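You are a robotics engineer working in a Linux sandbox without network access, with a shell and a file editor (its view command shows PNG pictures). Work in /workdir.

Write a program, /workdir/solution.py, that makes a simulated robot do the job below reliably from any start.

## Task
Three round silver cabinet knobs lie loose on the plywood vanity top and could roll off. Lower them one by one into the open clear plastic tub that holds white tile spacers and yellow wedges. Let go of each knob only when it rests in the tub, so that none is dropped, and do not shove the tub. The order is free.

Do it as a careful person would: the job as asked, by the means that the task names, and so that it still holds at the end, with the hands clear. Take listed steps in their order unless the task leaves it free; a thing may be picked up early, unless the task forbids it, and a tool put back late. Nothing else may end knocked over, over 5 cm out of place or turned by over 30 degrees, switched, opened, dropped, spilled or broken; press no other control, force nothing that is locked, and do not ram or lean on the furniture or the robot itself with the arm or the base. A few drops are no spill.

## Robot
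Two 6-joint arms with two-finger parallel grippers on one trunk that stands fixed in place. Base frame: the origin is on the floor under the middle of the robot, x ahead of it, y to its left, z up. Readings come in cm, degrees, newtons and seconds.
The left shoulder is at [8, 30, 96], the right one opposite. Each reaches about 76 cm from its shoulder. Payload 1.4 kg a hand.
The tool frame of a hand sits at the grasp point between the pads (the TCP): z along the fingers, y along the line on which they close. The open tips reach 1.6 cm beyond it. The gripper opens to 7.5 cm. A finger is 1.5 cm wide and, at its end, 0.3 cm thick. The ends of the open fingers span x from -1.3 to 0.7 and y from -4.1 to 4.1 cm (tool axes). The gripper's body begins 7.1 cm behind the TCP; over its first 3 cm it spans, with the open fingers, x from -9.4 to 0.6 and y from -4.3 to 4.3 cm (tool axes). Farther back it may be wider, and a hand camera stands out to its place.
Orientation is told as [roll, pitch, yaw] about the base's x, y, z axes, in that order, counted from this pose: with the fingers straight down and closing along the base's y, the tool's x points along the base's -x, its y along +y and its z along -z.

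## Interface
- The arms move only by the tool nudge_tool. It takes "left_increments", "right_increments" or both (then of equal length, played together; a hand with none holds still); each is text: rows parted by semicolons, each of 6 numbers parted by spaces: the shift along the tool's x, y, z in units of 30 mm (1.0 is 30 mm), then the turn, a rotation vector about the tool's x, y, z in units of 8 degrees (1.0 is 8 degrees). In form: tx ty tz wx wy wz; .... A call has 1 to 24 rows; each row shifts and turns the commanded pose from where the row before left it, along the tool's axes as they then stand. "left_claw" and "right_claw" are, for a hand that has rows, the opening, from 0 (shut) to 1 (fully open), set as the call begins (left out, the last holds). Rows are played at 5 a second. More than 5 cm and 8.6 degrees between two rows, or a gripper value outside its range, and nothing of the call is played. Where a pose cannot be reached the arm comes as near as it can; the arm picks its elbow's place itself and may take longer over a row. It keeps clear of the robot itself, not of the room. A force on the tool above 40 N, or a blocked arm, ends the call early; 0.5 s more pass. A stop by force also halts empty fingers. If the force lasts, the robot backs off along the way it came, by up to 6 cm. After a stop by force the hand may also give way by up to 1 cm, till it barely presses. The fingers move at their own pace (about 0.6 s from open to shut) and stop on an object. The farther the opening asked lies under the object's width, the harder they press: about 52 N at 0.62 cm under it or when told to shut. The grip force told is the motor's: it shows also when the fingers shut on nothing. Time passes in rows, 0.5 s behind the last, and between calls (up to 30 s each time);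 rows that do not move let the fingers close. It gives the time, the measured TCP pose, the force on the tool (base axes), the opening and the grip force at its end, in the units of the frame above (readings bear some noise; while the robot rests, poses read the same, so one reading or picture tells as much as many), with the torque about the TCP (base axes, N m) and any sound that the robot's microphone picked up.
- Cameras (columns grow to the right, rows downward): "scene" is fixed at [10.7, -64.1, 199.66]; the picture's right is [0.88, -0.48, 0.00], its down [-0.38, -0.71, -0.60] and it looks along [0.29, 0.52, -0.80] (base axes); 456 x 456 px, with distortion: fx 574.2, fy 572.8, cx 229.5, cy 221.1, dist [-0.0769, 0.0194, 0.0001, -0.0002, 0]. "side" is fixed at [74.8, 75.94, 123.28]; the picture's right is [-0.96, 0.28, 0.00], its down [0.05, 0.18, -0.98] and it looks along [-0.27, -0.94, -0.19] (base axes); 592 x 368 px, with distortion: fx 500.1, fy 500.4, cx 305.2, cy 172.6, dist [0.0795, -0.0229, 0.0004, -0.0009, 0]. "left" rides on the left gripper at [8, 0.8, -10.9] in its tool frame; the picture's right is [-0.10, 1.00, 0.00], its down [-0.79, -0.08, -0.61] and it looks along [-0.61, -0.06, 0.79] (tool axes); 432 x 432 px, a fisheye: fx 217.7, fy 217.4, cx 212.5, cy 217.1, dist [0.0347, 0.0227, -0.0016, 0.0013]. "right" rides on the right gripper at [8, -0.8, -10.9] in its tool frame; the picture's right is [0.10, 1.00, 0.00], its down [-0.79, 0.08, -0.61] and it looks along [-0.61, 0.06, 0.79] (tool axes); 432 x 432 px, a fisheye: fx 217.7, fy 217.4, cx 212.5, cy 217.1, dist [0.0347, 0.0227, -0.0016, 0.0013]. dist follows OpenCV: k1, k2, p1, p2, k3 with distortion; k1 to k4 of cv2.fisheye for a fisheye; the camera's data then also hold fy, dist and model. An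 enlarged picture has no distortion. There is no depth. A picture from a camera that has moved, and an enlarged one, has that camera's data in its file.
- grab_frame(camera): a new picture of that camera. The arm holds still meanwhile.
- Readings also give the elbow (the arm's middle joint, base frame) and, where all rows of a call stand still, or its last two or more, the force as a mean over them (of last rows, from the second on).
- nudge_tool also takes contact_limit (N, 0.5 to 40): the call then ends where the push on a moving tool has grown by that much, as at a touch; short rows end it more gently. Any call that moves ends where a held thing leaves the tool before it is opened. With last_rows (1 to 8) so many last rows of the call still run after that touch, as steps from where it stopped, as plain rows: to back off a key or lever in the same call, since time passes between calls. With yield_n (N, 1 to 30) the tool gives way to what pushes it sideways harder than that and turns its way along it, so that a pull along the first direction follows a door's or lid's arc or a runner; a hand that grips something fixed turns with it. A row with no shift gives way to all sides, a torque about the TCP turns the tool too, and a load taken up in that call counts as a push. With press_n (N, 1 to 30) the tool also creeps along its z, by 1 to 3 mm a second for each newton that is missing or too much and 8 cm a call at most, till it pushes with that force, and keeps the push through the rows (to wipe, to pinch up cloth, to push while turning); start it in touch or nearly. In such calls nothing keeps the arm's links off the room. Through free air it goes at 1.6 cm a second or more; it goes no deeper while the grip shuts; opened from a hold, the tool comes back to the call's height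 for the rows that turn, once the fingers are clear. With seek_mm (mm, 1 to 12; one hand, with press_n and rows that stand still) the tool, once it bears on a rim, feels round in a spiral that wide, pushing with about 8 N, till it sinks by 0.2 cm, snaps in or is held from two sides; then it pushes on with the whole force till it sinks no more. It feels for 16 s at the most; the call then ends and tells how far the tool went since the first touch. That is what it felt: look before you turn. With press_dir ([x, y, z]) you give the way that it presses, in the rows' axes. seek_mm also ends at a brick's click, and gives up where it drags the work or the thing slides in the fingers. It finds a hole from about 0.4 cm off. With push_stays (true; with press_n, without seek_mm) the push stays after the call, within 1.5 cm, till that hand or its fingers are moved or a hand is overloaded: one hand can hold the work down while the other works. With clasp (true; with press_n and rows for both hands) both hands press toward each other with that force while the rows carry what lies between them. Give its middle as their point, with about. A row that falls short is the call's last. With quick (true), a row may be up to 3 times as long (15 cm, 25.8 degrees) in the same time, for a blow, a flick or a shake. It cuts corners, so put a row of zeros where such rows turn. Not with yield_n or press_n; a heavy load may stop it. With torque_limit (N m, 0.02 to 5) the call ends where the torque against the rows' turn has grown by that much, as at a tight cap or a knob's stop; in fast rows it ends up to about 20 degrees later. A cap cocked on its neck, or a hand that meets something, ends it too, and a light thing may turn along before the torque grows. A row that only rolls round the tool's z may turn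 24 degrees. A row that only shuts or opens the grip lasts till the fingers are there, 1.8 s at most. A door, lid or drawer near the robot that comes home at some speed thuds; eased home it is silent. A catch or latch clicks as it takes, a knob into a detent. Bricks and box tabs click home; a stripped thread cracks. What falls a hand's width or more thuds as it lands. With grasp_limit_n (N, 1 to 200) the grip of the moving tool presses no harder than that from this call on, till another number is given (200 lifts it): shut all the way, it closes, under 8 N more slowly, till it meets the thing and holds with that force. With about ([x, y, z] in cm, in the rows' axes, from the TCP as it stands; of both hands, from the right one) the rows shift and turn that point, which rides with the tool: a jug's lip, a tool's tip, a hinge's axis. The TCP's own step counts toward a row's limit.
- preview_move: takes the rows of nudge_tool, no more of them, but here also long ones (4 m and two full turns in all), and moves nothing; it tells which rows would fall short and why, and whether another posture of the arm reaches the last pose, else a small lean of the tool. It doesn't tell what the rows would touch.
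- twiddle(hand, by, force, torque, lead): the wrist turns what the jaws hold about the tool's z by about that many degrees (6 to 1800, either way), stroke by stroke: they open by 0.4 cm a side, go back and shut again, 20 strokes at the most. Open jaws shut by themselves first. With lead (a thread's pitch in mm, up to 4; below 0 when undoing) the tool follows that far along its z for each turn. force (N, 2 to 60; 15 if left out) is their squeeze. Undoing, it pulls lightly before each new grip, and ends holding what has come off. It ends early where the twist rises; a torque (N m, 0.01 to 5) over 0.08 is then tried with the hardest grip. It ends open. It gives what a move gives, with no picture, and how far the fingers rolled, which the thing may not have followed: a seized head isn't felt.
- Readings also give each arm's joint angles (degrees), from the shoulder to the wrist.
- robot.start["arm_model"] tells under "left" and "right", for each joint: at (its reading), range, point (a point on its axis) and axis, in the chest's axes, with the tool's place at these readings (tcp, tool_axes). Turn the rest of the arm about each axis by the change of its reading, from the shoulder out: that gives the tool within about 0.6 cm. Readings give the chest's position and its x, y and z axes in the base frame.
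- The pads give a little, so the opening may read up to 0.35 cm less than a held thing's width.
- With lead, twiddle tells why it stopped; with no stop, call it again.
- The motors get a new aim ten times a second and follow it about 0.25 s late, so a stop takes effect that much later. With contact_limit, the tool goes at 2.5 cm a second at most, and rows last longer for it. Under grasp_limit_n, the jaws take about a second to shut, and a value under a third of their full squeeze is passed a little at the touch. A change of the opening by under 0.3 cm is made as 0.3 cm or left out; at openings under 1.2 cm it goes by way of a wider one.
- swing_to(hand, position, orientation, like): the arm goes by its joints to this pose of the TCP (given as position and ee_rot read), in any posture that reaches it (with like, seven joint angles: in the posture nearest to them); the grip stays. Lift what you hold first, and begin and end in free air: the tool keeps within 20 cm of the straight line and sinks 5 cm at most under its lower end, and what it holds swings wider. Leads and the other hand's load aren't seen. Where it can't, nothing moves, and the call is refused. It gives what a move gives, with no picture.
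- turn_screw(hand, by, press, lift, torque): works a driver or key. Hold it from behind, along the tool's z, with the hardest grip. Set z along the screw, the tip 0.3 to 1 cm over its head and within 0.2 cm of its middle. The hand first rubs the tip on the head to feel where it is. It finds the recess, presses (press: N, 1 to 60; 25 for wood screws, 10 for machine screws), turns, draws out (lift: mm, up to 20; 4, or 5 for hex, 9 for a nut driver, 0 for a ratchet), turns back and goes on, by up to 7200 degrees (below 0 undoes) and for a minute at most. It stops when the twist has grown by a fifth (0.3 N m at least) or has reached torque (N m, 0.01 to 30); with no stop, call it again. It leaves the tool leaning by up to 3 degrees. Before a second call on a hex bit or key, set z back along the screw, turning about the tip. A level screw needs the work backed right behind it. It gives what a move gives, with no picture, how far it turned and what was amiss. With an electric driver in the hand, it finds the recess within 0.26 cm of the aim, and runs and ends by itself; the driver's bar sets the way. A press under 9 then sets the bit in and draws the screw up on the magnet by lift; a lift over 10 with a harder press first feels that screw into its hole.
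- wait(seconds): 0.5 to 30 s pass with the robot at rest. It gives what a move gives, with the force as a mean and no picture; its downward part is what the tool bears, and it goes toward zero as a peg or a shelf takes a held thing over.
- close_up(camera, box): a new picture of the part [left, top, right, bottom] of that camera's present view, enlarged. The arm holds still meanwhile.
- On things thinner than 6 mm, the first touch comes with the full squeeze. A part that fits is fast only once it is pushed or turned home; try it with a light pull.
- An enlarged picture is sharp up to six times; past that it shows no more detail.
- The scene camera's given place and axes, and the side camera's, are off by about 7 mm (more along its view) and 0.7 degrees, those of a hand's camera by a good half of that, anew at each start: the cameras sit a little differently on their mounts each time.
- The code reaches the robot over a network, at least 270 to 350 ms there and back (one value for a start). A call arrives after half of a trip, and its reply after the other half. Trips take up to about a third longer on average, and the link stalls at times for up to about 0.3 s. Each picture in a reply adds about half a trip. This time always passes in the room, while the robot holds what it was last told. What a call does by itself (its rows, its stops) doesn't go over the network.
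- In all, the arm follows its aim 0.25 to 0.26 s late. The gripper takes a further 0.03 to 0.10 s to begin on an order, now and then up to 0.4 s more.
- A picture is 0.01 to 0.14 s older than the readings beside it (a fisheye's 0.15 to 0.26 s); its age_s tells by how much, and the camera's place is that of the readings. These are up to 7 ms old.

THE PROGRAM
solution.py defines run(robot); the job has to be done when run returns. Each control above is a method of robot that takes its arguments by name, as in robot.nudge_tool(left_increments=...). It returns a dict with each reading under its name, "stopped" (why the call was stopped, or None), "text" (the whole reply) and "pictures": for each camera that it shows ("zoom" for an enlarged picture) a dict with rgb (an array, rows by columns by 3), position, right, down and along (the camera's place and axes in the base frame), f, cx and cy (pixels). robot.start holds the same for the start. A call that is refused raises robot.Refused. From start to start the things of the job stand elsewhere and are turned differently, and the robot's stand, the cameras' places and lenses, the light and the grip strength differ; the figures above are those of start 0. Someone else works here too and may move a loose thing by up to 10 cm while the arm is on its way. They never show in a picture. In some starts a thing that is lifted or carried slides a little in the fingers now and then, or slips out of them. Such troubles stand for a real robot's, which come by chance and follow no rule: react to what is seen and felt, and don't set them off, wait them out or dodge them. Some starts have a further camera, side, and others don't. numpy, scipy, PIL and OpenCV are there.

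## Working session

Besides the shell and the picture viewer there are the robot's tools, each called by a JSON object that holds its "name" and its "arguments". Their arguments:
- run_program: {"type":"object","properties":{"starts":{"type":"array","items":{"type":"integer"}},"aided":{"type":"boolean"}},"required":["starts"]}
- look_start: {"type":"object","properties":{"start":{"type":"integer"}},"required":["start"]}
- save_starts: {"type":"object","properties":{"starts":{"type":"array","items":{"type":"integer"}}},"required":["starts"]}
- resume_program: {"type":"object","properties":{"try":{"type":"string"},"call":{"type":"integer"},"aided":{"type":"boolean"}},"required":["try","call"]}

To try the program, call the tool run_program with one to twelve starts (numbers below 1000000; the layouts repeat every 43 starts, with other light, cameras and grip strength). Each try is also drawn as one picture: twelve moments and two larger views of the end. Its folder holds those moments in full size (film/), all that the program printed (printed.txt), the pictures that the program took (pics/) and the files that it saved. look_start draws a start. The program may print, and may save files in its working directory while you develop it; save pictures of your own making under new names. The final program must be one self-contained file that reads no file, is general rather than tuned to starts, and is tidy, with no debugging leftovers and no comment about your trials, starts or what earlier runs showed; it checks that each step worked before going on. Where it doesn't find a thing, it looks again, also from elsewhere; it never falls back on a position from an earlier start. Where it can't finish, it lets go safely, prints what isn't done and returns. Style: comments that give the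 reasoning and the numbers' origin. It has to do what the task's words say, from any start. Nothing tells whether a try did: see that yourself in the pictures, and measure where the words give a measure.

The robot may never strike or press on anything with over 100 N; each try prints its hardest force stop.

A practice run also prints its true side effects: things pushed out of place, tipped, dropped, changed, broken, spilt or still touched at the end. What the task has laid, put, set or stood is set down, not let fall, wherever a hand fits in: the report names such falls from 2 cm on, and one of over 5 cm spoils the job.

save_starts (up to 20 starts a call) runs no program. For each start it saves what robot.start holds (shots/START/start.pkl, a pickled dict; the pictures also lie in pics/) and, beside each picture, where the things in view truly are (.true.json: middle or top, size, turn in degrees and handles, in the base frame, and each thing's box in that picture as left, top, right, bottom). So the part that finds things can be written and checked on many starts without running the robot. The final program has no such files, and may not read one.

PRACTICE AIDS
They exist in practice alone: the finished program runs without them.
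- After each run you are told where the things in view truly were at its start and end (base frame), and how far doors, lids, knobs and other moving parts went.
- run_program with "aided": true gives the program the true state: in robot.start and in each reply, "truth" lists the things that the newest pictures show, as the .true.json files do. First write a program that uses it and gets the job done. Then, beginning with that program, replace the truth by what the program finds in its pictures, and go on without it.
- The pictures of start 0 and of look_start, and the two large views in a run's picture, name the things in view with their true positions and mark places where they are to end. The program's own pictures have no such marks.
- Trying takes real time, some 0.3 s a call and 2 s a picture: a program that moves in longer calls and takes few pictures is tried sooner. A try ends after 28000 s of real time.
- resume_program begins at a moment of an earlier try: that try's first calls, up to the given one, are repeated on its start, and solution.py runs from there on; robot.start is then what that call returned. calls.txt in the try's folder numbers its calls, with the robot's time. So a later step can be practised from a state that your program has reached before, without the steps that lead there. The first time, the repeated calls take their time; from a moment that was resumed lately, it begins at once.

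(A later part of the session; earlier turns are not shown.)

```bash
cd /workdir; cat src/c_arm.py src/d_plan.py
```

```text
# ---------------------------------------------------------------------------------------- arms

GRIP_FORCE = 14  # N; ample for a knob of under 1 N, and its tapered sides are not squeezed out
SCENE_DOUBT = 3.5  # the scene camera's 7 mm and 0.7 degrees, some 130 cm away, plus the arm's own error
ARM_DOUBT = 1.5  # how far the arm's error changes from one posture to another
JOINT_MARGIN = 4  # degrees kept from the joints' stops
REACH_MARGIN = 0.5  # kept from full stretch, for the corrections that are still to come


class Setback(Exception):
    """A step did not work out; the job goes on from a fresh look."""


class Linkage:
    """An arm's joints in closed form: a turret, three hinges in one plane, a sideways swing and a roll."""

    JOINTS = [0, 1, 3, 4, 5, 6]  # the third of the seven that are told never moves

    def __init__(self, model, chest):
        axis, point = np.array(model["axis"]), np.array(model["point"]) + chest
        hand = Pose(chest + model["tcp"], np.transpose(model["tool_axes"])) @ Pose(TIP, np.eye(3))
        wrist = point[6] + axis[6] * ((point[5] - point[6]) @ axis[6])
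        ahead = np.cross(axis[1], UP)
        self.base = point[0]
        self.shoulder = (point[1] - self.base) @ ahead, point[1][2]
        self.lengths = np.linalg.norm(np.diff([point[1], point[3], point[4], wrist], axis=0), axis=1)
        self.wrist = hand.local(wrist)
        self.limits = np.array(model["range"])[self.JOINTS].T + [[JOINT_MARGIN], [-JOINT_MARGIN]]
        swing_sign = -(axis[5] @ ahead) * (hand.axes[:, 0] @ ahead)
        self.signs = np.sign([axis[0] @ UP, 1, 1, 1, swing_sign, axis[6] @ hand.axes[:, 2]])
        self.zero = np.zeros(6)
        self.zero = np.array(model["at"])[self.JOINTS] - self.solve(Pose.stack([hand]))[0][0]

    def solve(self, hands):
        """For each pose: the joint angles, the reach to spare, and points along the forearm and wrist."""
        wrist = hands.place(self.wrist)
        x, y, z = np.moveaxis(hands.axes, -1, 0)
        ahead = unit((wrist - self.base) * [1, 1, 0])
        across = np.cross(UP, ahead)

        def along(pitch):
            return ahead * np.sin(pitch)[:, None] + UP * np.cos(pitch)[:, None]

        upper, fore, last = self.lengths
        pitch = np.arctan2(dot(z, ahead), z[:, 2]) % (2 * np.pi)
        link = along(pitch)
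        hinge = wrist - last * link
        out, up = dot(hinge - self.base, ahead) - self.shoulder[0], hinge[:, 2] - self.shoulder[1]
        span = np.hypot(out, up)
        bend = np.arccos(np.clip((span**2 - upper**2 - fore**2) / (2 * upper * fore), -1, 1))
        lift = np.arctan2(out, up) - np.arctan2(fore * np.sin(bend), upper + fore * np.cos(bend))
        swing_axis = np.cross(across, link)
        swing = np.arcsin(np.clip(dot(z, across), -1, 1))
        roll = np.arctan2(-dot(y, swing_axis), dot(x, swing_axis))
        angles = np.c_[np.arctan2(ahead[:, 1], ahead[:, 0]), lift, bend, pitch - lift - bend, swing, roll]
        points = [hinge - back * along(lift + bend) for back in (0, 4, 8, 12, 16)]
        points += [wrist - 4 * link, wrist - 6 * swing_axis, wrist - 6 * swing_axis - 3 * link]
        return np.degrees(angles) * self.signs + self.zero, upper + fore - span, np.stack(points, axis=1)


def hand_balls(opening):
    """The hand as rows of x, y, z and radius, from the robot's description and its pictures."""
    z = np.arange(0, -8, -0.6)
    near = np.interp(-z, [0, 2.9, 6.1], [0, 0.25, 0.9])
    far = np.interp(-z, [0, 4.1, 6.6], [-1.12, -4.9, -9.7])
    inner = np.full_like(z, opening / 2)
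    outer = inner + np.interp(-z, [0, 2, 6.6], [0.3, 0.57, 2.2])
    fingers = [np.c_[x, side * y, z, 0 * z] for side in (1, -1) for x, y in ((near, inner), (near, outer), (far, outer))]
    body = [(x, y, -10, 1.6) for x in (-8.7, -6.2, -3.7, -1.1) for y in (-2.9, 0, 2.9)]
    motor = [(-5.1, 0, z, 3) for z in (-12.6, -15.1, -17.6)]
    camera = [(x, 0, -13.7, 0.9) for x in (-0.7, 0.8, 2.3, 3.8, 5.3)] + [(7.7, y, -12.9, 1.7) for y in (-0.8, 0.8)]
    return np.vstack(fingers + [body, motor, camera])


def close_up(robot, camera, view, point, radius):
    """An enlarged picture of what that view has within the radius of the point."""
    half = min(radius * view.scale(point), view.size.min() / 2 - 1)
    middle = np.clip(view.project(point), half, view.size - half)
    box = [int(edge) for edge in (*(middle - half), *(middle + half))]
    return robot.close_up(camera=camera, box=box)["pictures"]["zoom"]


class Arm:
    """One arm. Its poses are the motors' readings, corrected by what its camera has seen."""

    def __init__(self, robot, side):
        self.robot, self.side = robot, side
        self.linkage = Linkage(robot.start["arm_model"][side], np.array(robot.start["chest position"]))
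        self.offset, self.twist, self.doubt = np.zeros(3), np.eye(3), SCENE_DOUBT
        self.read(robot.start)
        self.command = self.reading
        self.lens = robot.start["pictures"][side]
        self.told_mount = self.mount = self.reading.inverse() @ View(self.lens).pose
        self.held = None  # the pose in the hand of the knob that it grips
        # Parked, the hand is drawn back from the vanity and aside, out of the scene camera's way.
        heading = math.copysign(28, self.linkage.base[1])
        place = self.linkage.base + turned("Z", heading) @ [22, 0, 0]
        self.home = Pose([place[0], place[1], TOP + 6.5], aimed(heading, 5))

    def read(self, reply):
        axes = Rotation.from_euler("xyz", reply[f"{self.side}_ee_rot"], degrees=True).as_matrix() @ DOWN
        self.reading = Pose(reply[f"{self.side}_position"] + axes @ TIP, axes)
        self.width = reply[f"{self.side}_gripper_width"]

    @property
    def hand(self):
        return Pose(self.reading.at + self.offset, self.reading.axes @ self.twist)

    def as_read(self, hands):
        return Pose(hands.at - self.offset, hands.axes @ self.twist.T)

    def reaches(self, hands, margin=REACH_MARGIN):
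        angles, spare, _ = self.linkage.solve(self.as_read(hands))
        low, high = self.linkage.limits
        return (spare > margin) & np.all((angles > low) & (angles < high), axis=1)

    def above(self, hands, lift):
        """The poses lifted, and leaning as much more as it takes to keep them in reach."""
        lifted = Pose(hands.at + np.outer(lift, UP), hands.axes.copy())
        for _ in range(10):
            short = ~self.reaches(lifted)
            lifted.axes[short] = lifted.axes[short] @ turned("Y", -3)
        return lifted

    def balls(self, hands, opening):
        """Middles and radii of balls that cover the hand, what it holds, and the forearm."""
        balls = hand_balls(opening)
        if self.held is not None:
            balls = np.vstack([balls, [*self.held.place(KNOB_MIDDLE), KNOB_RADIUS]])
        links = self.linkage.solve(self.as_read(hands))[2] + self.offset
        return np.hstack([hands.place(balls[:, :3]), links]), np.r_[balls[:, 3], [4.0] * links.shape[1]]

    def play(self, rows, **options):
        text = "; ".join(" ".join(f"{value:.5f}" for value in row) for row in rows)
        reply = self.robot.nudge_tool(**{f"{self.side}_increments": text}, **options)
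        self.read(reply)
        cut_short = reply["stopped"] or ("out of reach" in reply["text"] and "out of reach")
        if cut_short:
            self.command = self.reading
        # A knob is 1.6 cm wide at the least, and the pads give 0.35.
        if self.held is not None and (self.width < 0.9 or "left the tool" in str(cut_short)):
            self.held = None
            raise Setback("the knob slipped out of the fingers")
        if cut_short:
            raise Setback(f"the {self.side} arm stopped: {cut_short}")

    def drive(self, command, step):
        """Lead the command along a line, a step and at most 5 degrees a row."""
        tcp = self.command.line_to(command, step, 5) @ Pose(-TIP, np.eye(3))
        back = np.swapaxes(tcp.axes[:-1], 1, 2)
        shifts = (back @ np.diff(tcp.at, axis=0)[..., None])[..., 0]
        turns = Rotation.from_matrix(back @ tcp.axes[1:]).as_rotvec(degrees=True)
        self.command = command
        for rows in np.array_split(np.c_[shifts / 3, turns / 8], math.ceil(len(turns) / 24)):
            self.play(rows)

    def move(self, hand, step=1.0):
        self.drive(self.as_read(hand), step)

    def shift(self, change):
        self.drive(self.command.moved(change), 0.5)

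    def settle(self, point, tolerance):
        """The soft joints stop short of the command, so lead it on until the hand is at the point."""
        for _ in range(5):
            error = point - self.hand.at
            lead = self.command.at - self.reading.at + 0.8 * error
            # More than 2.5 cm of lead is no longer friction: something is in the way.
            if np.linalg.norm(error) < tolerance or np.linalg.norm(lead) > 2.5:
                break
            self.shift(0.8 * error)

    def open(self, width):
        self.held = None
        self.play(np.zeros((2, 6)), **{f"{self.side}_claw": min(width / WIDEST, 1.0)})

    def shut(self):
        self.play(np.zeros((3, 6)), grasp_limit_n=GRIP_FORCE, **{f"{self.side}_claw": 0.0})

    def look(self, point=None, radius=None):
        """The hand camera's whole view, or a close-up about the point."""
        if point is None:
            picture = self.robot.grab_frame(camera=self.side)["pictures"][self.side]
        else:
            picture = close_up(self.robot, self.side, View(self.lens, self.hand @ self.mount), point, radius)
        self.reading = View(picture).pose @ self.told_mount.inverse()
        return View(picture, self.hand @ self.mount)

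    def find_fingers(self):
        """Measure the camera's place against the open fingertips; it is told up to 2 cm wrong."""
        shape = FingerShape(self.look(self.hand.place(FingerShape.middle), 5.5))
        fingers, _ = shape.search([self.hand], 1.4, np.arange(0.88, 1.13, 0.02))
        fingers, quality = shape.fit(fingers, (0.15, 0.1, 0.08), shift=1, tilt=0.01, turn=0.01)
        if quality < 0.4:  # 0.6 with all edges in sight, 0.15 by chance
            return False
        self.mount = fingers.inverse() @ shape.view.pose
        return True

    def learn(self, seen, expected=None):
        """Correct the hand's pose by a thing that rests on the vanity, and give the thing's own pose.

        The thing's height tells the hand's. If it stands, its slant tells the hand's slant. If the
        scene camera has placed it, so much of the difference as the hand is in doubt is the hand's."""
        if stands(seen):
            upright = spun(0.8 * np.cross(seen.axes[:, 2], UP))  # a part of it is the fit's own noise
            seen = seen.turned_about(self.hand.at, upright)
            self.twist = self.reading.axes.T @ upright @ self.hand.axes
        thing = resting(seen)
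        change = UP * (thing.at - seen.at)
        if expected is not None:
            aside = limited((expected.at - thing.at) * [1, 1, 0], self.doubt)
            thing, change, self.doubt = thing.moved(aside), change + aside, 0.0
        self.offset = self.offset + change
        return thing


# ---------------------------------------------------------------------------------------- planning

PICK_OPENING = 4.6  # 0.7 cm to spare on either side of a knob's head
PICK_HOVER = 6.0  # from this high the hand camera sees a knob well, and the fingers clear it by 4 cm
# Heights of the fingertips over a knob's face. A low grip is the surer one, but a high one keeps
# the hand farther out of the tub.
GRIP_HEIGHTS = (0.9, 1.3, 1.7)
RELEASE = 1.0  # the fingers open by only so much, to keep off the walls and the other knobs
RIM_HOVER = 3.0  # a knob crosses the rim so high: the stretched arm sags by up to 1.4 cm
KNOB_SPACING = 3.9  # between knobs in the tub: a head's width and a finger
ROOMY = 2.5  # more clearance than this is worth nothing more
TIGHT = 0.3  # and less than this is no way to go

Plan = namedtuple("Plan", "hand hover score")


class Room:
    """What the hands have to keep clear of. The cloth and the mask are too low and far back to matter."""

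    def __init__(self):
        self.tub = self.box = None
        self.loose = []  # knobs on the vanity
        self.stowed = []  # knobs in the tub, in its frame

    def inside_tub(self, points):
        """How far the points lie within the rim, seen from above."""
        return -rounded_rectangle(self.tub.local(points)[..., :2], TUB_HALF, TUB_CORNER)

    def clearance(self, arm, hands, opening):
        """For each pose, the smallest gap between the arm and anything else."""
        points, radii = arm.balls(hands, opening)
        height = points[..., 2] - TOP
        inside = self.inside_tub(points)
        off_wall = np.maximum(inside - TUB_DRAFT * np.maximum(TUB_HEIGHT - height, 0), -inside - TUB_LIP)
        off_box = rounded_rectangle(self.box.local(points)[..., :2], BOX_HALF, 0.5)
        gaps = np.where(radii > 0, height, np.inf)  # the fingers are meant to come near the top
        for aside, top in ((off_wall, TUB_HEIGHT), (off_box, BOX_HEIGHT)):
            gaps = np.minimum(gaps, np.hypot(np.maximum(aside, 0), np.maximum(height - top, 0)))
        # Brushing a knob does less harm than touching the tub or the box, so 1.2 cm less will do.
        for knob in self.loose + [self.tub @ knob for knob in self.stowed]:
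            gaps = np.minimum(gaps, np.linalg.norm(points - knob.place(KNOB_MIDDLE), axis=-1) - KNOB_RADIUS + 1.2)
        return np.min(gaps - radii, axis=1)

    def without(self, knob):
        room = Room()
        room.tub, room.box, room.stowed = self.tub, self.box, self.stowed
        room.loose = [other for other in self.loose if other is not knob]
        return room


def rate_descents(arm, room, hands, lift, opening):
    """For each pose a hover above it, and the clearance on the way down; -inf if out of reach."""
    hovers = arm.above(hands, lift)
    gaps = np.full(len(hands), -np.inf)
    usable = arm.reaches(hands) & arm.reaches(hovers)
    gaps[usable] = ROOMY
    for share in (0, 0.5, 1):
        usable &= gaps > TIGHT
        if usable.any():
            on_the_way = hands[usable].towards(hovers[usable], share)
            gaps[usable] = np.minimum(gaps[usable], room.clearance(arm, on_the_way, opening))
    return hovers, np.where(gaps > TIGHT, gaps, -np.inf)


def grip_point(knob, height):
    """Where the fingertips go. A lying knob is taken just below its middle."""
    return knob.at + height * UP if stands(knob) else knob.place(KNOB_MIDDLE) - 0.3 * UP


def plan_pick(arm, room, knob, height):
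    point = grip_point(knob, height)
    turn, tilt = combinations(np.arange(-90, 91, 7.5), np.arange(10, 58, 2.5))
    axes = aimed(bearing(point - arm.linkage.base) + turn, tilt)
    hands = Pose(np.tile(point, (len(axes), 1)), axes)
    hovers, gaps = rate_descents(arm, room.without(knob), hands, PICK_HOVER, PICK_OPENING)
    # At 25 degrees the pads meet the knob with their corners and the camera sees both well.
    scores = gaps - 0.005 * np.abs(turn) - 0.01 * np.abs(tilt - 25)
    if not stands(knob):  # closing at a slant to its axis would spin it away
        scores -= 3 * np.abs(axes[:, :, 1] @ knob.axes[:, 2])
    best = scores.argmax()
    return Plan(hands[best], hovers[best], scores[best])


def support_height(spots):
    """How high a knob comes to rest at spots in the tub's frame: on the highest point under its face."""
    under = turned("Z", np.arange(0, 360, 30)) @ [KNOB_PROFILE[0, 0], 0, 0]
    return fill_height(spots[..., None, :] + under).max(axis=-1)


def plan_drop(arm, room, held, opening):
    """Where and how to set a knob down in the tub, such that good spots remain for the others."""
    x, y = combinations(np.arange(-4, 4.1, 1), np.arange(-5, 5.1, 1))  # on the wedges
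    spots = np.c_[x, y, 0 * x]
    spots[:, 2] = support_height(spots)
    turn, tilt = combinations(np.arange(-50, 51, 10), np.arange(15, 71, 5))
    axes = aimed(bearing(room.tub.at - arm.linkage.base) + turn, tilt)
    knobs = Pose(np.zeros((len(axes), 3)), axes) @ held
    undersides = np.c_[knobs.place(KNOB_MIDDLE)[:, :2], lowest_point(knobs)]
    hands = Pose((room.tub.place(spots)[:, None] - undersides).reshape(-1, 3), np.tile(axes, (len(spots), 1, 1)))
    lift = np.repeat(TUB_HEIGHT + RIM_HOVER - spots[:, 2], len(axes))
    hovers, gaps = rate_descents(arm, room, hands, lift, opening)
    # Set down on its face, a knob stays put; on its rim it rocks or topples.
    slant = np.degrees(np.arccos(np.clip(knobs.axes[:, 2, 2], -1, 1)))
    scores = gaps.reshape(len(spots), -1) - 0.003 * np.abs(turn) - 0.008 * np.minimum(slant, 45) - 0.002 * tilt
    ways, scores = scores.argmax(axis=1), scores.max(axis=1)

    likely = np.argsort(-scores)[:50]
    sets = np.array(list(itertools.combinations(likely, max(1, KNOB_COUNT - len(room.stowed)))))
    worth = scores[sets].min(axis=1) + 0.3 * scores[sets].mean(axis=1)
    for one, other in itertools.combinations(sets.T, 2):
        worth -= 1.5 * np.maximum(KNOB_SPACING - np.linalg.norm(spots[one, :2] - spots[other, :2], axis=1), 0)
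    # The farthest spot of the set is filled first, so that the hand need not reach over a knob later.
    spot = max(sets[worth.argmax()], key=lambda k: np.isfinite(scores[k]) * np.linalg.norm(room.tub.place(spots[k]) - arm.linkage.base))
    best = spot * len(axes) + ways[spot]
    return Plan(hands[best], hovers[best], scores[spot])


def plan_route(arm, room, goal, opening):
    """Straight legs from the hand to the goal, by way of poses above and behind the two."""
    start = arm.hand
    ends = Pose.stack([start, goal])
    lift, back, end = combinations([0, 2, 5, 9, 15], [0, 5, 10, 16, 22], [0, 1])
    outward = unit((ends.at - arm.linkage.base) * [1, 1, 0])
    vias = arm.above(ends[end].moved(-back[:, None] * outward[end]), ends.at[:, 2].max() - ends.at[end, 2] + lift)
    usable = arm.reaches(vias) & (room.clearance(arm, vias, opening) > 1)
    usable &= dot(vias.at - arm.linkage.base, outward[end]) > 20  # nearer, the hand would meet its own arm
    if arm.held is not None:  # a knob is not carried out over the floor
        usable &= vias.at[:, 0] > ends.at[:, 0].min() - 1
    nodes = Pose.stack([start, goal, *vias[usable]])
    wanted = 1.5 + max(arm.doubt, ARM_DOUBT)
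    least = min(TIGHT, room.clearance(arm, ends, opening).min() - 0.1)

    def surcharge(one, other):
        leg = nodes[one].line_to(nodes[other], 1.0, 4)
        gaps = room.clearance(arm, leg, opening)
        if gaps.min() < least or not arm.reaches(leg, 0.1)[1:].all():
            return np.inf
        return 2 * np.sum(np.maximum(wanted - gaps, 0) ** 2)

    # Legs are costed by length and turn first, and for clearance only once the best route uses them.
    costs = 3 + np.linalg.norm(nodes.at[:, None] - nodes.at, axis=-1) + 0.1 * nodes[:, None].angle_to(nodes)
    checked = set()
    while True:
        totals, following = dijkstra(costs, indices=1, return_predecessors=True)
        if not np.isfinite(totals[0]):
            raise Setback(f"the {arm.side} arm has no clear way")
        route = [0]
        while route[-1] != 1:
            route.append(following[route[-1]])
        fresh = set(zip(route, route[1:])) - checked
        if not fresh:
            return nodes[route[1:]]
        for one, other in fresh:
            costs[other, one] += surcharge(one, other)
        checked |= fresh
```

```bash
cd /workdir; cat src/e_job.py src/z_dev.py; ls dev; cat dev/lib.py dev/pl.sh dev/sp.py dev/cand.py dev/t8.py
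```

```text
# ---------------------------------------------------------------------------------------- the job

KNOB_MATCH = 0.4
TUB_MATCH = 0.25


def note(*args):
    pass


class Job:
    def __init__(self, robot):
        self.robot = robot
        self.arms = [Arm(robot, side) for side in ("left", "right")]
        self.room = Room()

    def run(self):
        self.park()
        for _ in range(8):
            self.survey()
            if not self.room.loose:
                break
            arm, knob, height = self.choose()
            if arm is None:
                break
            try:
                self.pick(arm, knob, height)
                self.stow(arm)
            except Setback as setback:
                print(setback)
            self.withdraw(arm)
        print("stowed", len(self.room.stowed), "loose", len(self.room.loose))

    def park(self):
        for arm in self.arms:
            measured = arm.find_fingers()
            # The hands start just in front of the vanity's edge and below it, so they rise first.
            arm.move(arm.hand.moved(UP * (arm.home.at - arm.hand.at)), step=3)
            arm.move(arm.home, step=3)
            if not measured:
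                arm.find_fingers()
            note("mount", arm.side, measured, arm.mount.at - arm.told_mount.at)

    # Finding things from afar

    def survey(self):
        view = View(self.robot.grab_frame(camera="scene")["pictures"]["scene"])

        def enlarged(point, radius):
            return View(close_up(self.robot, "scene", view, point, radius))

        tub, score = rough_tub(view)
        near = enlarged(tub.place(TubShape.middle), 11)
        tub, quality = match_tub(near, tub, (0, 90, 180, 270), tilt=0.7)
        self.room.tub = on_vanity(near, tub, TubShape.middle)
        note("tub", self.room.tub, score, quality)
        if self.room.box is None:
            box, score = find_box(view)
            self.room.box, quality = find_box(enlarged(box.at + BOX_HEIGHT * UP, 14))
            note("box", box, score, self.room.box, quality)
        self.room.loose = []
        for guess, score in knob_candidates(view)[:12]:
            if self.room.inside_tub(guess.at) > -TUB_LIP:
                continue
            near = enlarged(guess.place(KNOB_MIDDLE), 7)
            knob, quality = match_knob(near, attitudes(guess), 1.2, (1.0,))
            knob = on_vanity(near, knob, KNOB_MIDDLE)
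            note("candidate", knob, score, quality)
            if quality > KNOB_MATCH and all(np.linalg.norm(knob.at - other.at) > 2 for other in self.room.loose):
                self.room.loose.append(knob)

    def choose(self):
        """The arm, knob and grip that leave the most room, both at the knob and in the tub."""
        best_score, best = -np.inf, (None, None, None)
        for arm, knob, height in itertools.product(self.arms, self.room.loose, GRIP_HEIGHTS):
            pick = plan_pick(arm, self.room, knob, height)
            if pick.score < best_score:
                continue
            drop = plan_drop(arm, self.room.without(knob), pick.hand.inverse() @ knob, 2.4 + RELEASE)
            score = min(pick.score, drop.score + 0.3) + 0.1 * min(pick.score - ROOMY, 0) - 0.5 * (height - GRIP_HEIGHTS[0])
            note("option", arm.side, knob, height, pick.score, drop.score)
            if score > best_score:
                best_score, best = score, (arm, knob, height)
        return best

    # Moving

    def travel(self, arm, goal):
        for via in plan_route(arm, self.room, goal, arm.width):
            note("via", arm.side, via)
            arm.doubt = max(arm.doubt, min(ARM_DOUBT, arm.doubt + 0.1 * np.linalg.norm(via.at - arm.hand.at)))
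            arm.move(via, step=3 if arm.held is None else 2)
            arm.settle(via.at, 0.8)

    def rise(self, arm, level):
        if arm.hand.at[2] < level - 0.5:
            goal = arm.above(Pose.stack([arm.hand]), level - arm.hand.at[2])[0]
            arm.move(goal)
            arm.settle(goal.at, 0.8)

    def withdraw(self, arm):
        in_tub = self.room.inside_tub(arm.hand.at) > 0
        self.rise(arm, TOP + (TUB_HEIGHT + RIM_HOVER if in_tub else PICK_HOVER))
        self.travel(arm, arm.home)

    # Taking a knob

    def sight_knob(self, arm, knob, reach, placed_by_scene=False):
        """Look at a knob on the vanity and correct both its pose and the hand's."""
        view = arm.look(knob.place(KNOB_MIDDLE), 2.2 + reach)
        ranges = 1 + np.linspace(-0.12, 0.12, 5)
        seen, quality = match_knob(view, [knob], reach, ranges)
        note("sight", arm.side, seen, quality, arm.hand)
        if quality < KNOB_MATCH:
            raise Setback("the knob is not where it was")
        found = arm.learn(seen, knob if placed_by_scene else None)
        knob.at, knob.axes = found.at, found.axes
        note("learnt", knob, arm.offset, np.degrees(Rotation.from_matrix(arm.twist).as_rotvec()))

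    def sight_held(self, arm):
        view = arm.look((arm.hand @ arm.held).place(KNOB_MIDDLE), 3.2)
        seen, quality = match_knob(view, [arm.hand @ arm.held], 1.0, (0.95, 1.0, 1.05))
        note("held", (arm.hand.inverse() @ seen).at, seen, quality, arm.width)
        if quality > KNOB_MATCH:
            arm.held = arm.hand.inverse() @ seen

    def pick(self, arm, knob, height):
        arm.open(PICK_OPENING)
        for _ in range(3):
            plan = plan_pick(arm, self.room, knob, height)
            note("pick", arm.side, plan.hand, plan.score)
            if not np.isfinite(plan.score):
                raise Setback("the knob is out of this arm's reach after all")
            if np.linalg.norm(plan.hover.at - arm.hand.at) < 1.5 and plan.hover.angle_to(arm.hand) < 9:
                break
            self.travel(arm, plan.hover)
            self.sight_knob(arm, knob, arm.doubt + 1, True)
            for other in self.arms:
                if other.doubt == SCENE_DOUBT:
                    other.offset, other.doubt = arm.offset * [1, 1, 0], 2.5
        arm.move(plan.hand.towards(plan.hover, 0.4))
        self.sight_knob(arm, knob, 1.2)
        arm.move(Pose(grip_point(knob, height), plan.hand.axes))
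        for _ in range(4):
            arm.settle(grip_point(knob, height), 0.2)
            self.sight_knob(arm, knob, 1.0)
            error = arm.hand.at - grip_point(knob, height)
            note("error", error)
            if np.all(np.abs(error) < (0.25, 0.25, 0.35)):
                break
        arm.shut()
        note("shut", arm.width)
        if not 1.3 < arm.width < 3.4:
            arm.open(PICK_OPENING)
            raise Setback("the fingers missed the knob")
        arm.held = arm.hand.inverse() @ knob
        self.room.loose.remove(knob)
        self.rise(arm, arm.hand.at[2] + 3)
        self.sight_held(arm)

    # Setting it down

    def sight_tub(self, arm, turns=(0,), trust=False):
        view = arm.look()
        seen, quality = match_tub(view, self.room.tub, turns, tilt=3)
        note("tub sight", seen, quality, self.room.tub, arm.hand)
        if quality < TUB_MATCH:
            return False
        self.room.tub = arm.learn(seen, self.room.tub)
        note("learnt", self.room.tub, arm.offset, np.degrees(Rotation.from_matrix(arm.twist).as_rotvec()))
        return True

    def stow(self, arm):
        room = self.room
        for _ in range(4):
            plan = plan_drop(arm, room, arm.held, arm.width + RELEASE)
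            note("drop", plan.hand, plan.hover, plan.score)
            if not np.isfinite(plan.score):
                raise Setback("no spot in the tub is in reach")
            in_tub = room.tub.inverse() @ plan.hand
            if np.linalg.norm(plan.hover.at - arm.hand.at) < 1.5 and plan.hover.angle_to(arm.hand) < 9:
                break
            self.travel(arm, plan.hover)
            self.sight_held(arm)
            self.sight_tub(arm, (0, 180))
        for share in (0.6, 0.25):
            goal = (room.tub @ in_tub).towards(plan.hover, share)
            arm.move(goal, step=0.7)
            arm.settle(np.r_[goal.at[:2], arm.hand.at[2]], 0.25)
            self.sight_tub(arm)
        goal = room.tub @ in_tub
        arm.move(Pose(np.r_[goal.at[:2], arm.hand.at[2] - 0.5] + (arm.command.at - arm.reading.at), goal.axes), step=0.7)
        heights = [arm.hand.at[2]]
        while len(heights) < 4 or heights[-4] - heights[-1] > 0.35:
            arm.shift(np.r_[0.3 * (goal.at - arm.hand.at)[:2], -0.4])
            heights.append(arm.hand.at[2])
            note("lower", arm.hand.at - goal.at, arm.command.at - arm.reading.at)
            if len(heights) > 14:
                raise Setback("the knob met nothing")
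        self.sight_held(arm)
        self.sight_tub(arm)
        knob = room.tub.inverse() @ arm.hand @ arm.held
        note("gap", lowest_point(knob) - support_height(knob.place(KNOB_MIDDLE)), knob)
        arm.shift(0.6 * UP)
        arm.open(arm.width + RELEASE)
        room.stowed.append(knob)
        self.rise(arm, TOP + TUB_HEIGHT + RIM_HOVER)
        self.sight_tub(arm)


def run(robot):
    Job(robot).run()


import pickle as _pickle, traceback as _tb, time as _time
np.set_printoptions(precision=2, suppress=True, linewidth=200)
_LOG = []
def _fmt(a):
    if isinstance(a, Pose):
        z = a.axes[:, 2]
        if z[2] > 0.9: return "<%s yaw%.0f ax%s>" % (a.at, bearing(a.axes[:, 0]), np.degrees(z[:2]).round(1))
        return "<%s h%.0f t%.1f>" % (a.at, bearing(z), math.degrees(math.acos(-z[2])))
    if isinstance(a, (float, np.floating)): return "%.2f" % a
    return str(a)
def note(*args):
    _LOG.append(("note", args[0], [(a.at.copy(), a.axes.copy()) if isinstance(a, Pose) else a for a in args[1:]]))
    print("   ", *map(_fmt, args))
class _Spy:
    def __init__(self, robot):
        self._r, self.start, self.Refused, self.n = robot, robot.start, robot.Refused, 0
        _LOG.append(("start", {}, robot.start))
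    def __getattr__(self, name):
        def call(**kw):
            r = getattr(self._r, name)(**kw); self.n += 1
            _LOG.append((name, kw, r))
            if r.get("pictures") and "truth" in r:
                print("#%d" % self.n, kw.get("camera"), [(t["name"][:3], t["centre"], t.get("tilt") if "knob" in t["name"] else t.get("yaw")) for t in r["truth"] if "knob" in t["name"] or "tub" in t["name"]])
            elif r.get("pictures"): print("#%d" % self.n, kw.get("camera"))
            if r.get("stopped") or "out of reach" in r["text"] or "sound" in r["text"] or "heard" in r["text"]: print("#%d" % self.n, "TEXT", r["text"][:300].replace("\n", " | "), [l for l in r["text"].split("\n") if "sound" in l or "heard" in l])
            return r
        return call
_run = run
def run(robot):
    try: _run(_Spy(robot))
    except Exception: print("CRASH", _tb.format_exc())
    finally: _pickle.dump(_LOG, open("log.pkl", "wb"))
base0.py
cand.py
common.py
e1.py
e2.py
e3.py
e4.py
e5.py
geo.py
kin.py
lib.py
lib0.py
m1.py
m2.py
m3.py
m4.py
p0.py
pl.sh
show.py
sp.py
t0.py
t1.py
t2.py
t3.py
t4.py
t5.py
t6.py
t7.py
t8.py
t9.py
t_kin.py
vis0.py
vis1.py
import glob

for _f in ('a_head','b_vision','c_arm','d_plan'): exec(compile(open(f'/workdir/src/{_f}.py').read(),_f,'exec'))
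from common import *
np.set_printoptions(precision=2,suppress=True,linewidth=200)
def overlay(shape,pose,half=None,size=500,extra=None):
    v=shape.view; P,uv,n=shape.drawn(pose); c=(uv.min(0)+uv.max(0))/2; h=(uv.max(0)-uv.min(0)).max()*0.7 if half is None else half*v.scale(pose.at); k=size/2/h
    M=np.array([[k,0,size/2-k*c[0]],[0,k,size/2-k*c[1]]]); im=cv2.warpAffine(v.rgb.astype(np.uint8),M,(size,size),flags=cv2.INTER_CUBIC)
    for u,m in zip((uv-c)*k+size/2,n):
        cv2.circle(im,tuple(int(round(x)) for x in u),2,(0,255,0),-1); cv2.line(im,tuple(int(round(x)) for x in u),tuple(int(round(x)) for x in u+5*m),(0,0,255),1)
    if extra is not None:
        for u in (v.project(extra)-c)*k+size/2: cv2.circle(im,tuple(int(round(x)) for x in u),1,(255,0,255),-1)
    return im
def rim(pose,inset=0,z=7.8):
    h=TUB_HALF-inset; r=TUB_CORNER-inset; P=[]
    for k,(sx,sy) in enumerate(((1,1),(-1,1),(-1,-1),(1,-1))):
        for a in np.linspace(k*90,k*90+90,6): P.append([(h[0]-r)*sx+r*math.cos(math.radians(a)),(h[1]-r)*sy+r*math.sin(math.radians(a)),z])
    P=np.array(P); Q=np.roll(P,-1,0); out=[]
    for a,b in zip(P,Q): out+=list(np.linspace(a,b,max(2,int(np.linalg.norm(a-b)/0.5))))
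    return pose.place(np.array(out))
#!/bin/sh
# compact log: truth only when it changes; no candidates unless asked
python - "$@" <<'P'
import sys,re,glob
d=sorted(glob.glob('/workdir/runs/*'+sys.argv[1]))[-1]; skip=sys.argv[2].split(',') if len(sys.argv)>2 else ['candidate','option']
last=set(); n=''
for l in open(d+'/printed.txt'):
    l=l.rstrip()
    m=re.match(r'#(\d+) (scene|left|right|None)(.*)',l)
    if m:
        n=m.group(1); items=re.findall(r"\('(...)', \[(.*?)\], (.*?)\)",m.group(3)); new=[i for i in items if i not in last]
        last|=set(items)
        if new: print('  TRUE',' '.join('%s[%s]%s'%i for i in new))
        continue
    w=l.split()
    if w and w[0] in skip: continue
    print(n,re.sub(r' +',' ',l)[:210])
P
from lib import *
import sys
def calls(run):
    d=sorted(glob.glob('/workdir/runs/*'+run))[-1]
    return [e for e in pickle.load(open(d+'/log.pkl','rb')) if e[0]!='note']
if __name__=='__main__':
    ims=[]; run=None
    for a in sys.argv[2:]:
        if 'start' in a: L=calls(a); run=a; continue
        for p in L[int(a)][2]['pictures'].values():
            im=cv2.resize(np.ascontiguousarray(p['rgb']),(480,480)); cv2.putText(im,run+' #'+a,(5,20),0,0.6,(0,255,0),2); ims.append(im)
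    save('a.png',tile(ims,int(sys.argv[1])))
from lib import *
import sys
def candidates(pattern):
    out=[]
    for d in sorted(glob.glob('/workdir/runs/'+pattern)):
        L=pickle.load(open(d+'/log.pkl','rb')); seen=[]; off=None; tub=None
        for i,e in enumerate(L):
            if e[0]!='note':
                last=e
                if e[0]=='grab_frame' and e[1]['camera']=='scene': scene=e[2]
                continue
            if e[1]=='tub' and off is None:
                T=[t for t in scene['truth'] if 'tub' in t['name']][0]; off=e[2][0][0][:2]-T['centre'][:2]
            if e[1]=='candidate':
                k=Pose(*e[2][0]); m=k.place(KNOB_MIDDLE)
                if any(np.linalg.norm(m-s)<0.3 for s in seen): continue
                seen.append(m)
                K=[t for t in scene['truth'] if 'knob' in t['name'] and np.linalg.norm(np.array(t['centre'][:2])+off-m[:2])<1.8]
                out.append(dict(run=os.path.basename(d),pic=last[2]['pictures']['zoom'],knob=k,blob=e[2][1],q=e[2][2],true=K[0] if K else None))
    return out
if __name__=='__main__':
    C=candidates(sys.argv[1]); ims=[]
    C=[c for c in C if c['true']]+sorted([c for c in C if not c['true']],key=lambda c:-c['q'])[:18]
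    for c in C[:54]:
        im=overlay(KnobShape(View(c['pic'])),c['knob'],3.2,210); cv2.putText(im,'%s %s %.2f %.2f'%(c['run'][9:],'T' if c['true'] else 'F',c['blob'],c['q']),(3,15),0,0.55,(255,255,255),2); ims.append(im)
    save('a.png',tile(ims,9))
from lib import *
import p0,time,types,sys
np.set_printoptions(precision=1,suppress=True,linewidth=200)
def setup(s):
    d,W=p0.world(s); rb=types.SimpleNamespace(start=d); arms=[Arm(rb,x) for x in ('left','right')]
    room=Room(); room.tub=Pose.standing(*W['tub'],W['yaw']); room.box=Pose.standing(*W['jar'],-88); room.loose=[Pose(k,np.eye(3)) for k in W['knobs']]
    for a in arms: a.reading=a.command=a.home
    return arms,room
def desc(h): z=h.axes[:,2]; return '%s h%.0f t%.0f'%(h.at,bearing(z),math.degrees(math.acos(-z[2])))
if __name__=='__main__':
  for s in map(int,sys.argv[1:]):
    arms,room=setup(s); print('start',s,room.tub.at,room.box.at)
    for a in arms:
        print(' ',a.side,'home ok',a.reaches(Pose.stack([a.home])))
        for k in room.loose:
            t0=time.time(); p=plan_pick(a,room,k,0.9); t1=time.time()
            if not np.isfinite(p.score): print('    ',k.at,'no'); continue
            a.reading=a.home; r=plan_route(a,room,p.hover,4.6); t2=time.time()
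            held=p.hand.inverse()@k; a.held=held; rm=room.without(k); q=plan_drop(a,rm,held,3.4); t3=time.time()
            print('    ',desc(p.hand),'%.2f'%p.score,'route',[desc(x) for x in r],'| drop',desc(q.hand),'%.2f'%q.score,desc(q.hover),'%.1f %.1f %.1f'%(t1-t0,t2-t1,t3-t2))
            if np.isfinite(q.score):
                a.reading=a.above(Pose.stack([p.hand]),2.5)[0]; a.doubt=0
                r=plan_route(a,rm,q.hover,2.4); print('         carry',[desc(x) for x in r],'%.1f'%(time.time()-t3))
            a.held=None
```

View /workdir/start0/pics/000_scene.png

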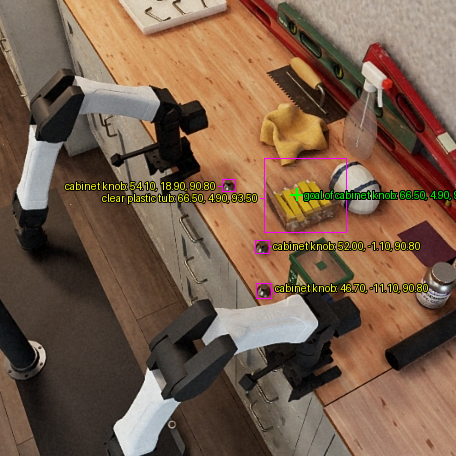

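```bash
cd /workdir; cat dev/e5.py; sed -n 1,40p dev/p0.py; cat dev/common.py; ls runs; ls runs/007_start1 2>/dev/null; cat shots/0/pics/*scene*.true.json | head -80; nproc
```

```text
def experiment(self):
    global GRIP_FORCE
    self.park(); self.survey()
    arm = self.arms[0]
    knob = max(self.room.loose, key=lambda k: plan_pick(arm, self.room, k, 0.2).score)
    arm.open(PICK_OPENING)
    plan = plan_pick(arm, self.room, knob, 0.2)
    self.travel(arm, plan.hover); self.sight_knob(arm, knob, 4.5, True)
    head = bearing(plan.hand.axes[:, 2]); fw = turned("Z", head)[:, 0]
    seed = int(abs(self.robot.start["left_position"][0] * 1000 + self.robot.start["right_position"][1] * 77))
    trials = list(itertools.product((0.15, 0.5, 0.9), (0.0, 0.3), (14, 35)))
    np.random.default_rng(seed).shuffle(trials)
    for n, (h, f, force) in enumerate(trials):
        tilt = (25, 40)[(n + seed) % 2]; GRIP_FORCE = force; axes = aimed(head, tilt)
        try:
            point = lambda: knob.at + h * UP - f * fw
            arm.move(Pose(point() + 2.5 * UP, axes)); self.sight_knob(arm, knob, 2.0)
            arm.move(Pose(point(), axes))
            for _ in range(3):
                arm.settle(point(), 0.15); self.sight_knob(arm, knob, 1.0)
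                e = arm.hand.at - point()
                if np.all(np.abs(e) < 0.2): break
        except Setback as s:
            print("LOST", s); return
        rel = arm.hand.at - knob.at
        arm.shut(); w0 = arm.width; arm.held = h0 = arm.hand.inverse() @ knob; stage = "lift"; base = arm.hand
        try:
            up = Pose(base.at + 3 * UP, base.axes); arm.move(up); w1 = arm.width; stage = "shake"
            self.sight_held(arm); h1 = arm.held
            arm.move(Pose(up.at + 0.5 * UP, aimed(head, tilt + 18)), 2)
            arm.move(Pose(up.at + 4 * np.cross(UP, fw), aimed(head + 15, tilt)), 2)
            arm.move(up, 3); self.sight_held(arm); h2 = arm.held; w2 = arm.width
            print("RESULT h %.2f f %.1f F %d tilt %d | real h %.2f f %.2f | ok w %.2f %.2f %.2f" % (h, f, force, tilt, rel[2], -rel @ fw, w0, w1, w2), h0.at, h1.at, h2.at, "turn %.1f %.1f" % (h0.angle_to(h1), h1.angle_to(h2)))
            arm.move(base); arm.settle(base.at, 0.3)
        except Setback as s:
            print("RESULT h %.2f f %.1f F %d tilt %d | real h %.2f f %.2f | SLIP %s w %.2f" % (h, f, force, tilt, rel[2], -rel @ fw, stage, w0), s)
        arm.open(PICK_OPENING)
Job.run = experiment
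from common import *
import math,time
from scipy.spatial.transform import Rotation as Rot
np.set_printoptions(precision=1,suppress=True,linewidth=200)
UP=np.array([0,0,1.]); DOWN=np.diag([-1.,1,-1]); TIP=np.array([0.7,0,1.6]); TOP=89.6
def dot(a,b): return (a*b).sum(-1)
def tool(head,tilt,roll=0):
    a=np.stack(np.broadcast_arrays(head,-np.asarray(tilt),roll),-1)
    return Rot.from_euler('ZYZ',a,degrees=True).as_matrix()@DOWN
class Kin:
    def __init__(self, model, chest):
        at, axis = np.array(model["at"]), np.array(model["axis"])
        point = np.array(model["point"]) + chest
        axes = np.array(model["tool_axes"]).T
        self.limits = np.array(model["range"])[[0, 1, 3, 4, 5, 6]]
        self.base = point[0]
        wrist = point[6] + axis[6] * ((point[5] - point[6]) @ axis[6])
        self.wrist_in_tool = axes.T @ (wrist - chest - model["tcp"])
        ahead = np.cross(axis[1], UP)
        self.shoulder = np.array([(point[1] - self.base) @ ahead, point[1][2]])
        self.lengths = np.linalg.norm(np.diff([point[1], point[3], point[4], wrist], axis=0), axis=1)
        self.signs = np.sign([axis[0][2], 1, 1, 1, axis[5] @ ahead * axes[:, 0] @ -ahead, axis[6] @ axes[:, 2]])
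        self.zero = np.zeros(6)
        self.zero = at[[0, 1, 3, 4, 5, 6]] - self.solve((chest + model["tcp"])[None], axes[None])[0][0]
    def solve(self, p, R):
        wrist = p + R @ self.wrist_in_tool
        d = wrist - self.base
        turn = np.arctan2(d[:,1], d[:,0])
        ahead = np.c_[np.cos(turn), np.sin(turn), 0*turn]
        across = np.cross(UP, ahead)
        z = R[:,:, 2]
        pitch = np.arctan2(dot(z,ahead), z[:,2])%(2*np.pi)
        along=lambda a: ahead*np.sin(a)[:,None]+UP*np.cos(a)[:,None]
        link = along(pitch)
        upper, fore, hand = self.lengths
        u = dot(d,ahead) - self.shoulder[0] - hand * np.sin(pitch)
        v = wrist[:,2] - self.shoulder[1] - hand * np.cos(pitch)
        span = np.hypot(u, v)
        bend = np.arccos(np.clip((span**2 - upper**2 - fore**2) / (2 * upper * fore), -1, 1))
        lift = np.arctan2(u, v) - np.arctan2(fore * np.sin(bend), upper + fore * np.cos(bend))
import pickle, json, glob, os, numpy as np, cv2
def load(s):
    d=pickle.load(open(f'/workdir/shots/{s}/start.pkl','rb'))
    th={}
    for f in sorted(glob.glob(f'/workdir/shots/{s}/pics/*.true.json')):
        cam=f.split('_')[-1].split('.')[0]
        th[cam]=json.load(open(f))['things']
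    return d,th
def starts():
    return sorted(int(x) for x in os.listdir('/workdir/shots'))
def save(name,im): cv2.imwrite('/workdir/v/'+name,cv2.cvtColor(im,cv2.COLOR_RGB2BGR))
def tile(ims,n):
    h=max(i.shape[0] for i in ims); w=max(i.shape[1] for i in ims)
    rows=(len(ims)+n-1)//n
    o=np.zeros((rows*h,n*w,3),np.uint8)
    for k,i in enumerate(ims): o[k//n*h:k//n*h+i.shape[0],k%n*w:k%n*w+i.shape[1]]=i
    return o
002_start0
003_start0
004_start0
005_start1
005_start18
006_start1
006_start2
006_start3
007_start1
007_start18
007_start2
007_start3
007_start4
007_start8
calls.txt
film
film.png
log.pkl
pics
printed.txt
solution.py
{"time_s": 0.0, "things": [{"name": "cabinet knob", "centre": [54.1, 18.9, 90.8], "size": [3.2, 3.2, 2.5], "yaw": 76.0, "tilt": 0, "foot_top_z": [89.6, 92.1], "box": [222, 179, 235, 191]}, {"name": "clear plastic tub", "centre": [66.5, 4.9, 93.5], "size": [13.5, 15.0, 7.8], "yaw": -94.0, "tilt": 0, "foot_top_z": [89.6, 97.4], "box": [264, 158, 346, 232]}, {"name": "cabinet knob", "centre": [46.7, -11.1, 90.8], "size": [3.2, 3.2, 2.5], "yaw": -66.0, "tilt": 0, "foot_top_z": [89.6, 92.1], "box": [256, 283, 271, 298]}, {"name": "cabinet knob", "centre": [52.0, -1.1, 90.8], "size": [3.2, 3.2, 2.5], "yaw": 30.0, "tilt": 0, "foot_top_z": [89.6, 92.1], "box": [255, 240, 269, 253]}, {"name": "construction screw", "centre": [50.9, -19.5, 90.4], "size": [7.4, 0.7, 0.8], "yaw": -88.0, "tilt": 0, "foot_top_z": [90.0, 90.8]}, {"name": "construction screw", "centre": [50.9, -19.5, 91.2], "size": [7.4, 0.7, 0.8], "yaw": 92.0, "tilt": 0, "foot_top_z": [90.8, 91.6]}, {"name": "construction screw", "centre": [50.9, -19.5, 92.0], "size": [7.4, 0.7, 0.8], "yaw": -88.0, "tilt": 0, "foot_top_z": [91.6, 92.4]}, {"name": "construction screw", "centre": [52.0, -20.1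, 90.4], "size": [7.4, 0.7, 0.8], "yaw": 92.0, "tilt": 0, "foot_top_z": [90.0, 90.8]}, {"name": "construction screw", "centre": [50.9, -19.5, 92.8], "size": [7.4, 0.7, 0.8], "yaw": 91.0, "tilt": 0, "foot_top_z": [92.4, 93.2]}, {"name": "construction screw", "centre": [52.0, -20.1, 91.2], "size": [7.4, 0.7, 0.8], "yaw": -88.0, "tilt": 0, "foot_top_z": [90.8, 91.6]}, {"name": "construction screw", "centre": [52.0, -20.1, 92.0], "size": [7.4, 0.7, 0.8], "yaw": 92.0, "tilt": 0, "foot_top_z": [91.6, 92.4]}, {"name": "construction screw", "centre": [50.9, -19.5, 93.6], "size": [7.4, 0.7, 0.8], "yaw": -88.0, "tilt": 0, "foot_top_z": [93.2, 94.0]}, {"name": "construction screw", "centre": [52.0, -20.1, 92.8], "size": [7.4, 0.7, 0.8], "yaw": -88.0, "tilt": 0, "foot_top_z": [92.4, 93.2]}, {"name": "construction screw", "centre": [52.0, -20.1, 93.6], "size": [7.4, 0.7, 0.8], "yaw": 91.0, "tilt": 0, "foot_top_z": [93.2, 94.0]}, {"name": "construction screw", "centre": [53.0, -19.4, 90.4], "size": [7.4, 0.7, 0.8], "yaw": -89.0, "tilt": 0, "foot_top_z": [90.0, 90.8]}, {"name": "construction screw", "centre": [53.0, -19.4, 91.2], "size": [7.4, 0.7, 0.8], "yaw": 92.0, "tilt": 0, "foot_top_z": [90.8, 91.6]}]}2
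```

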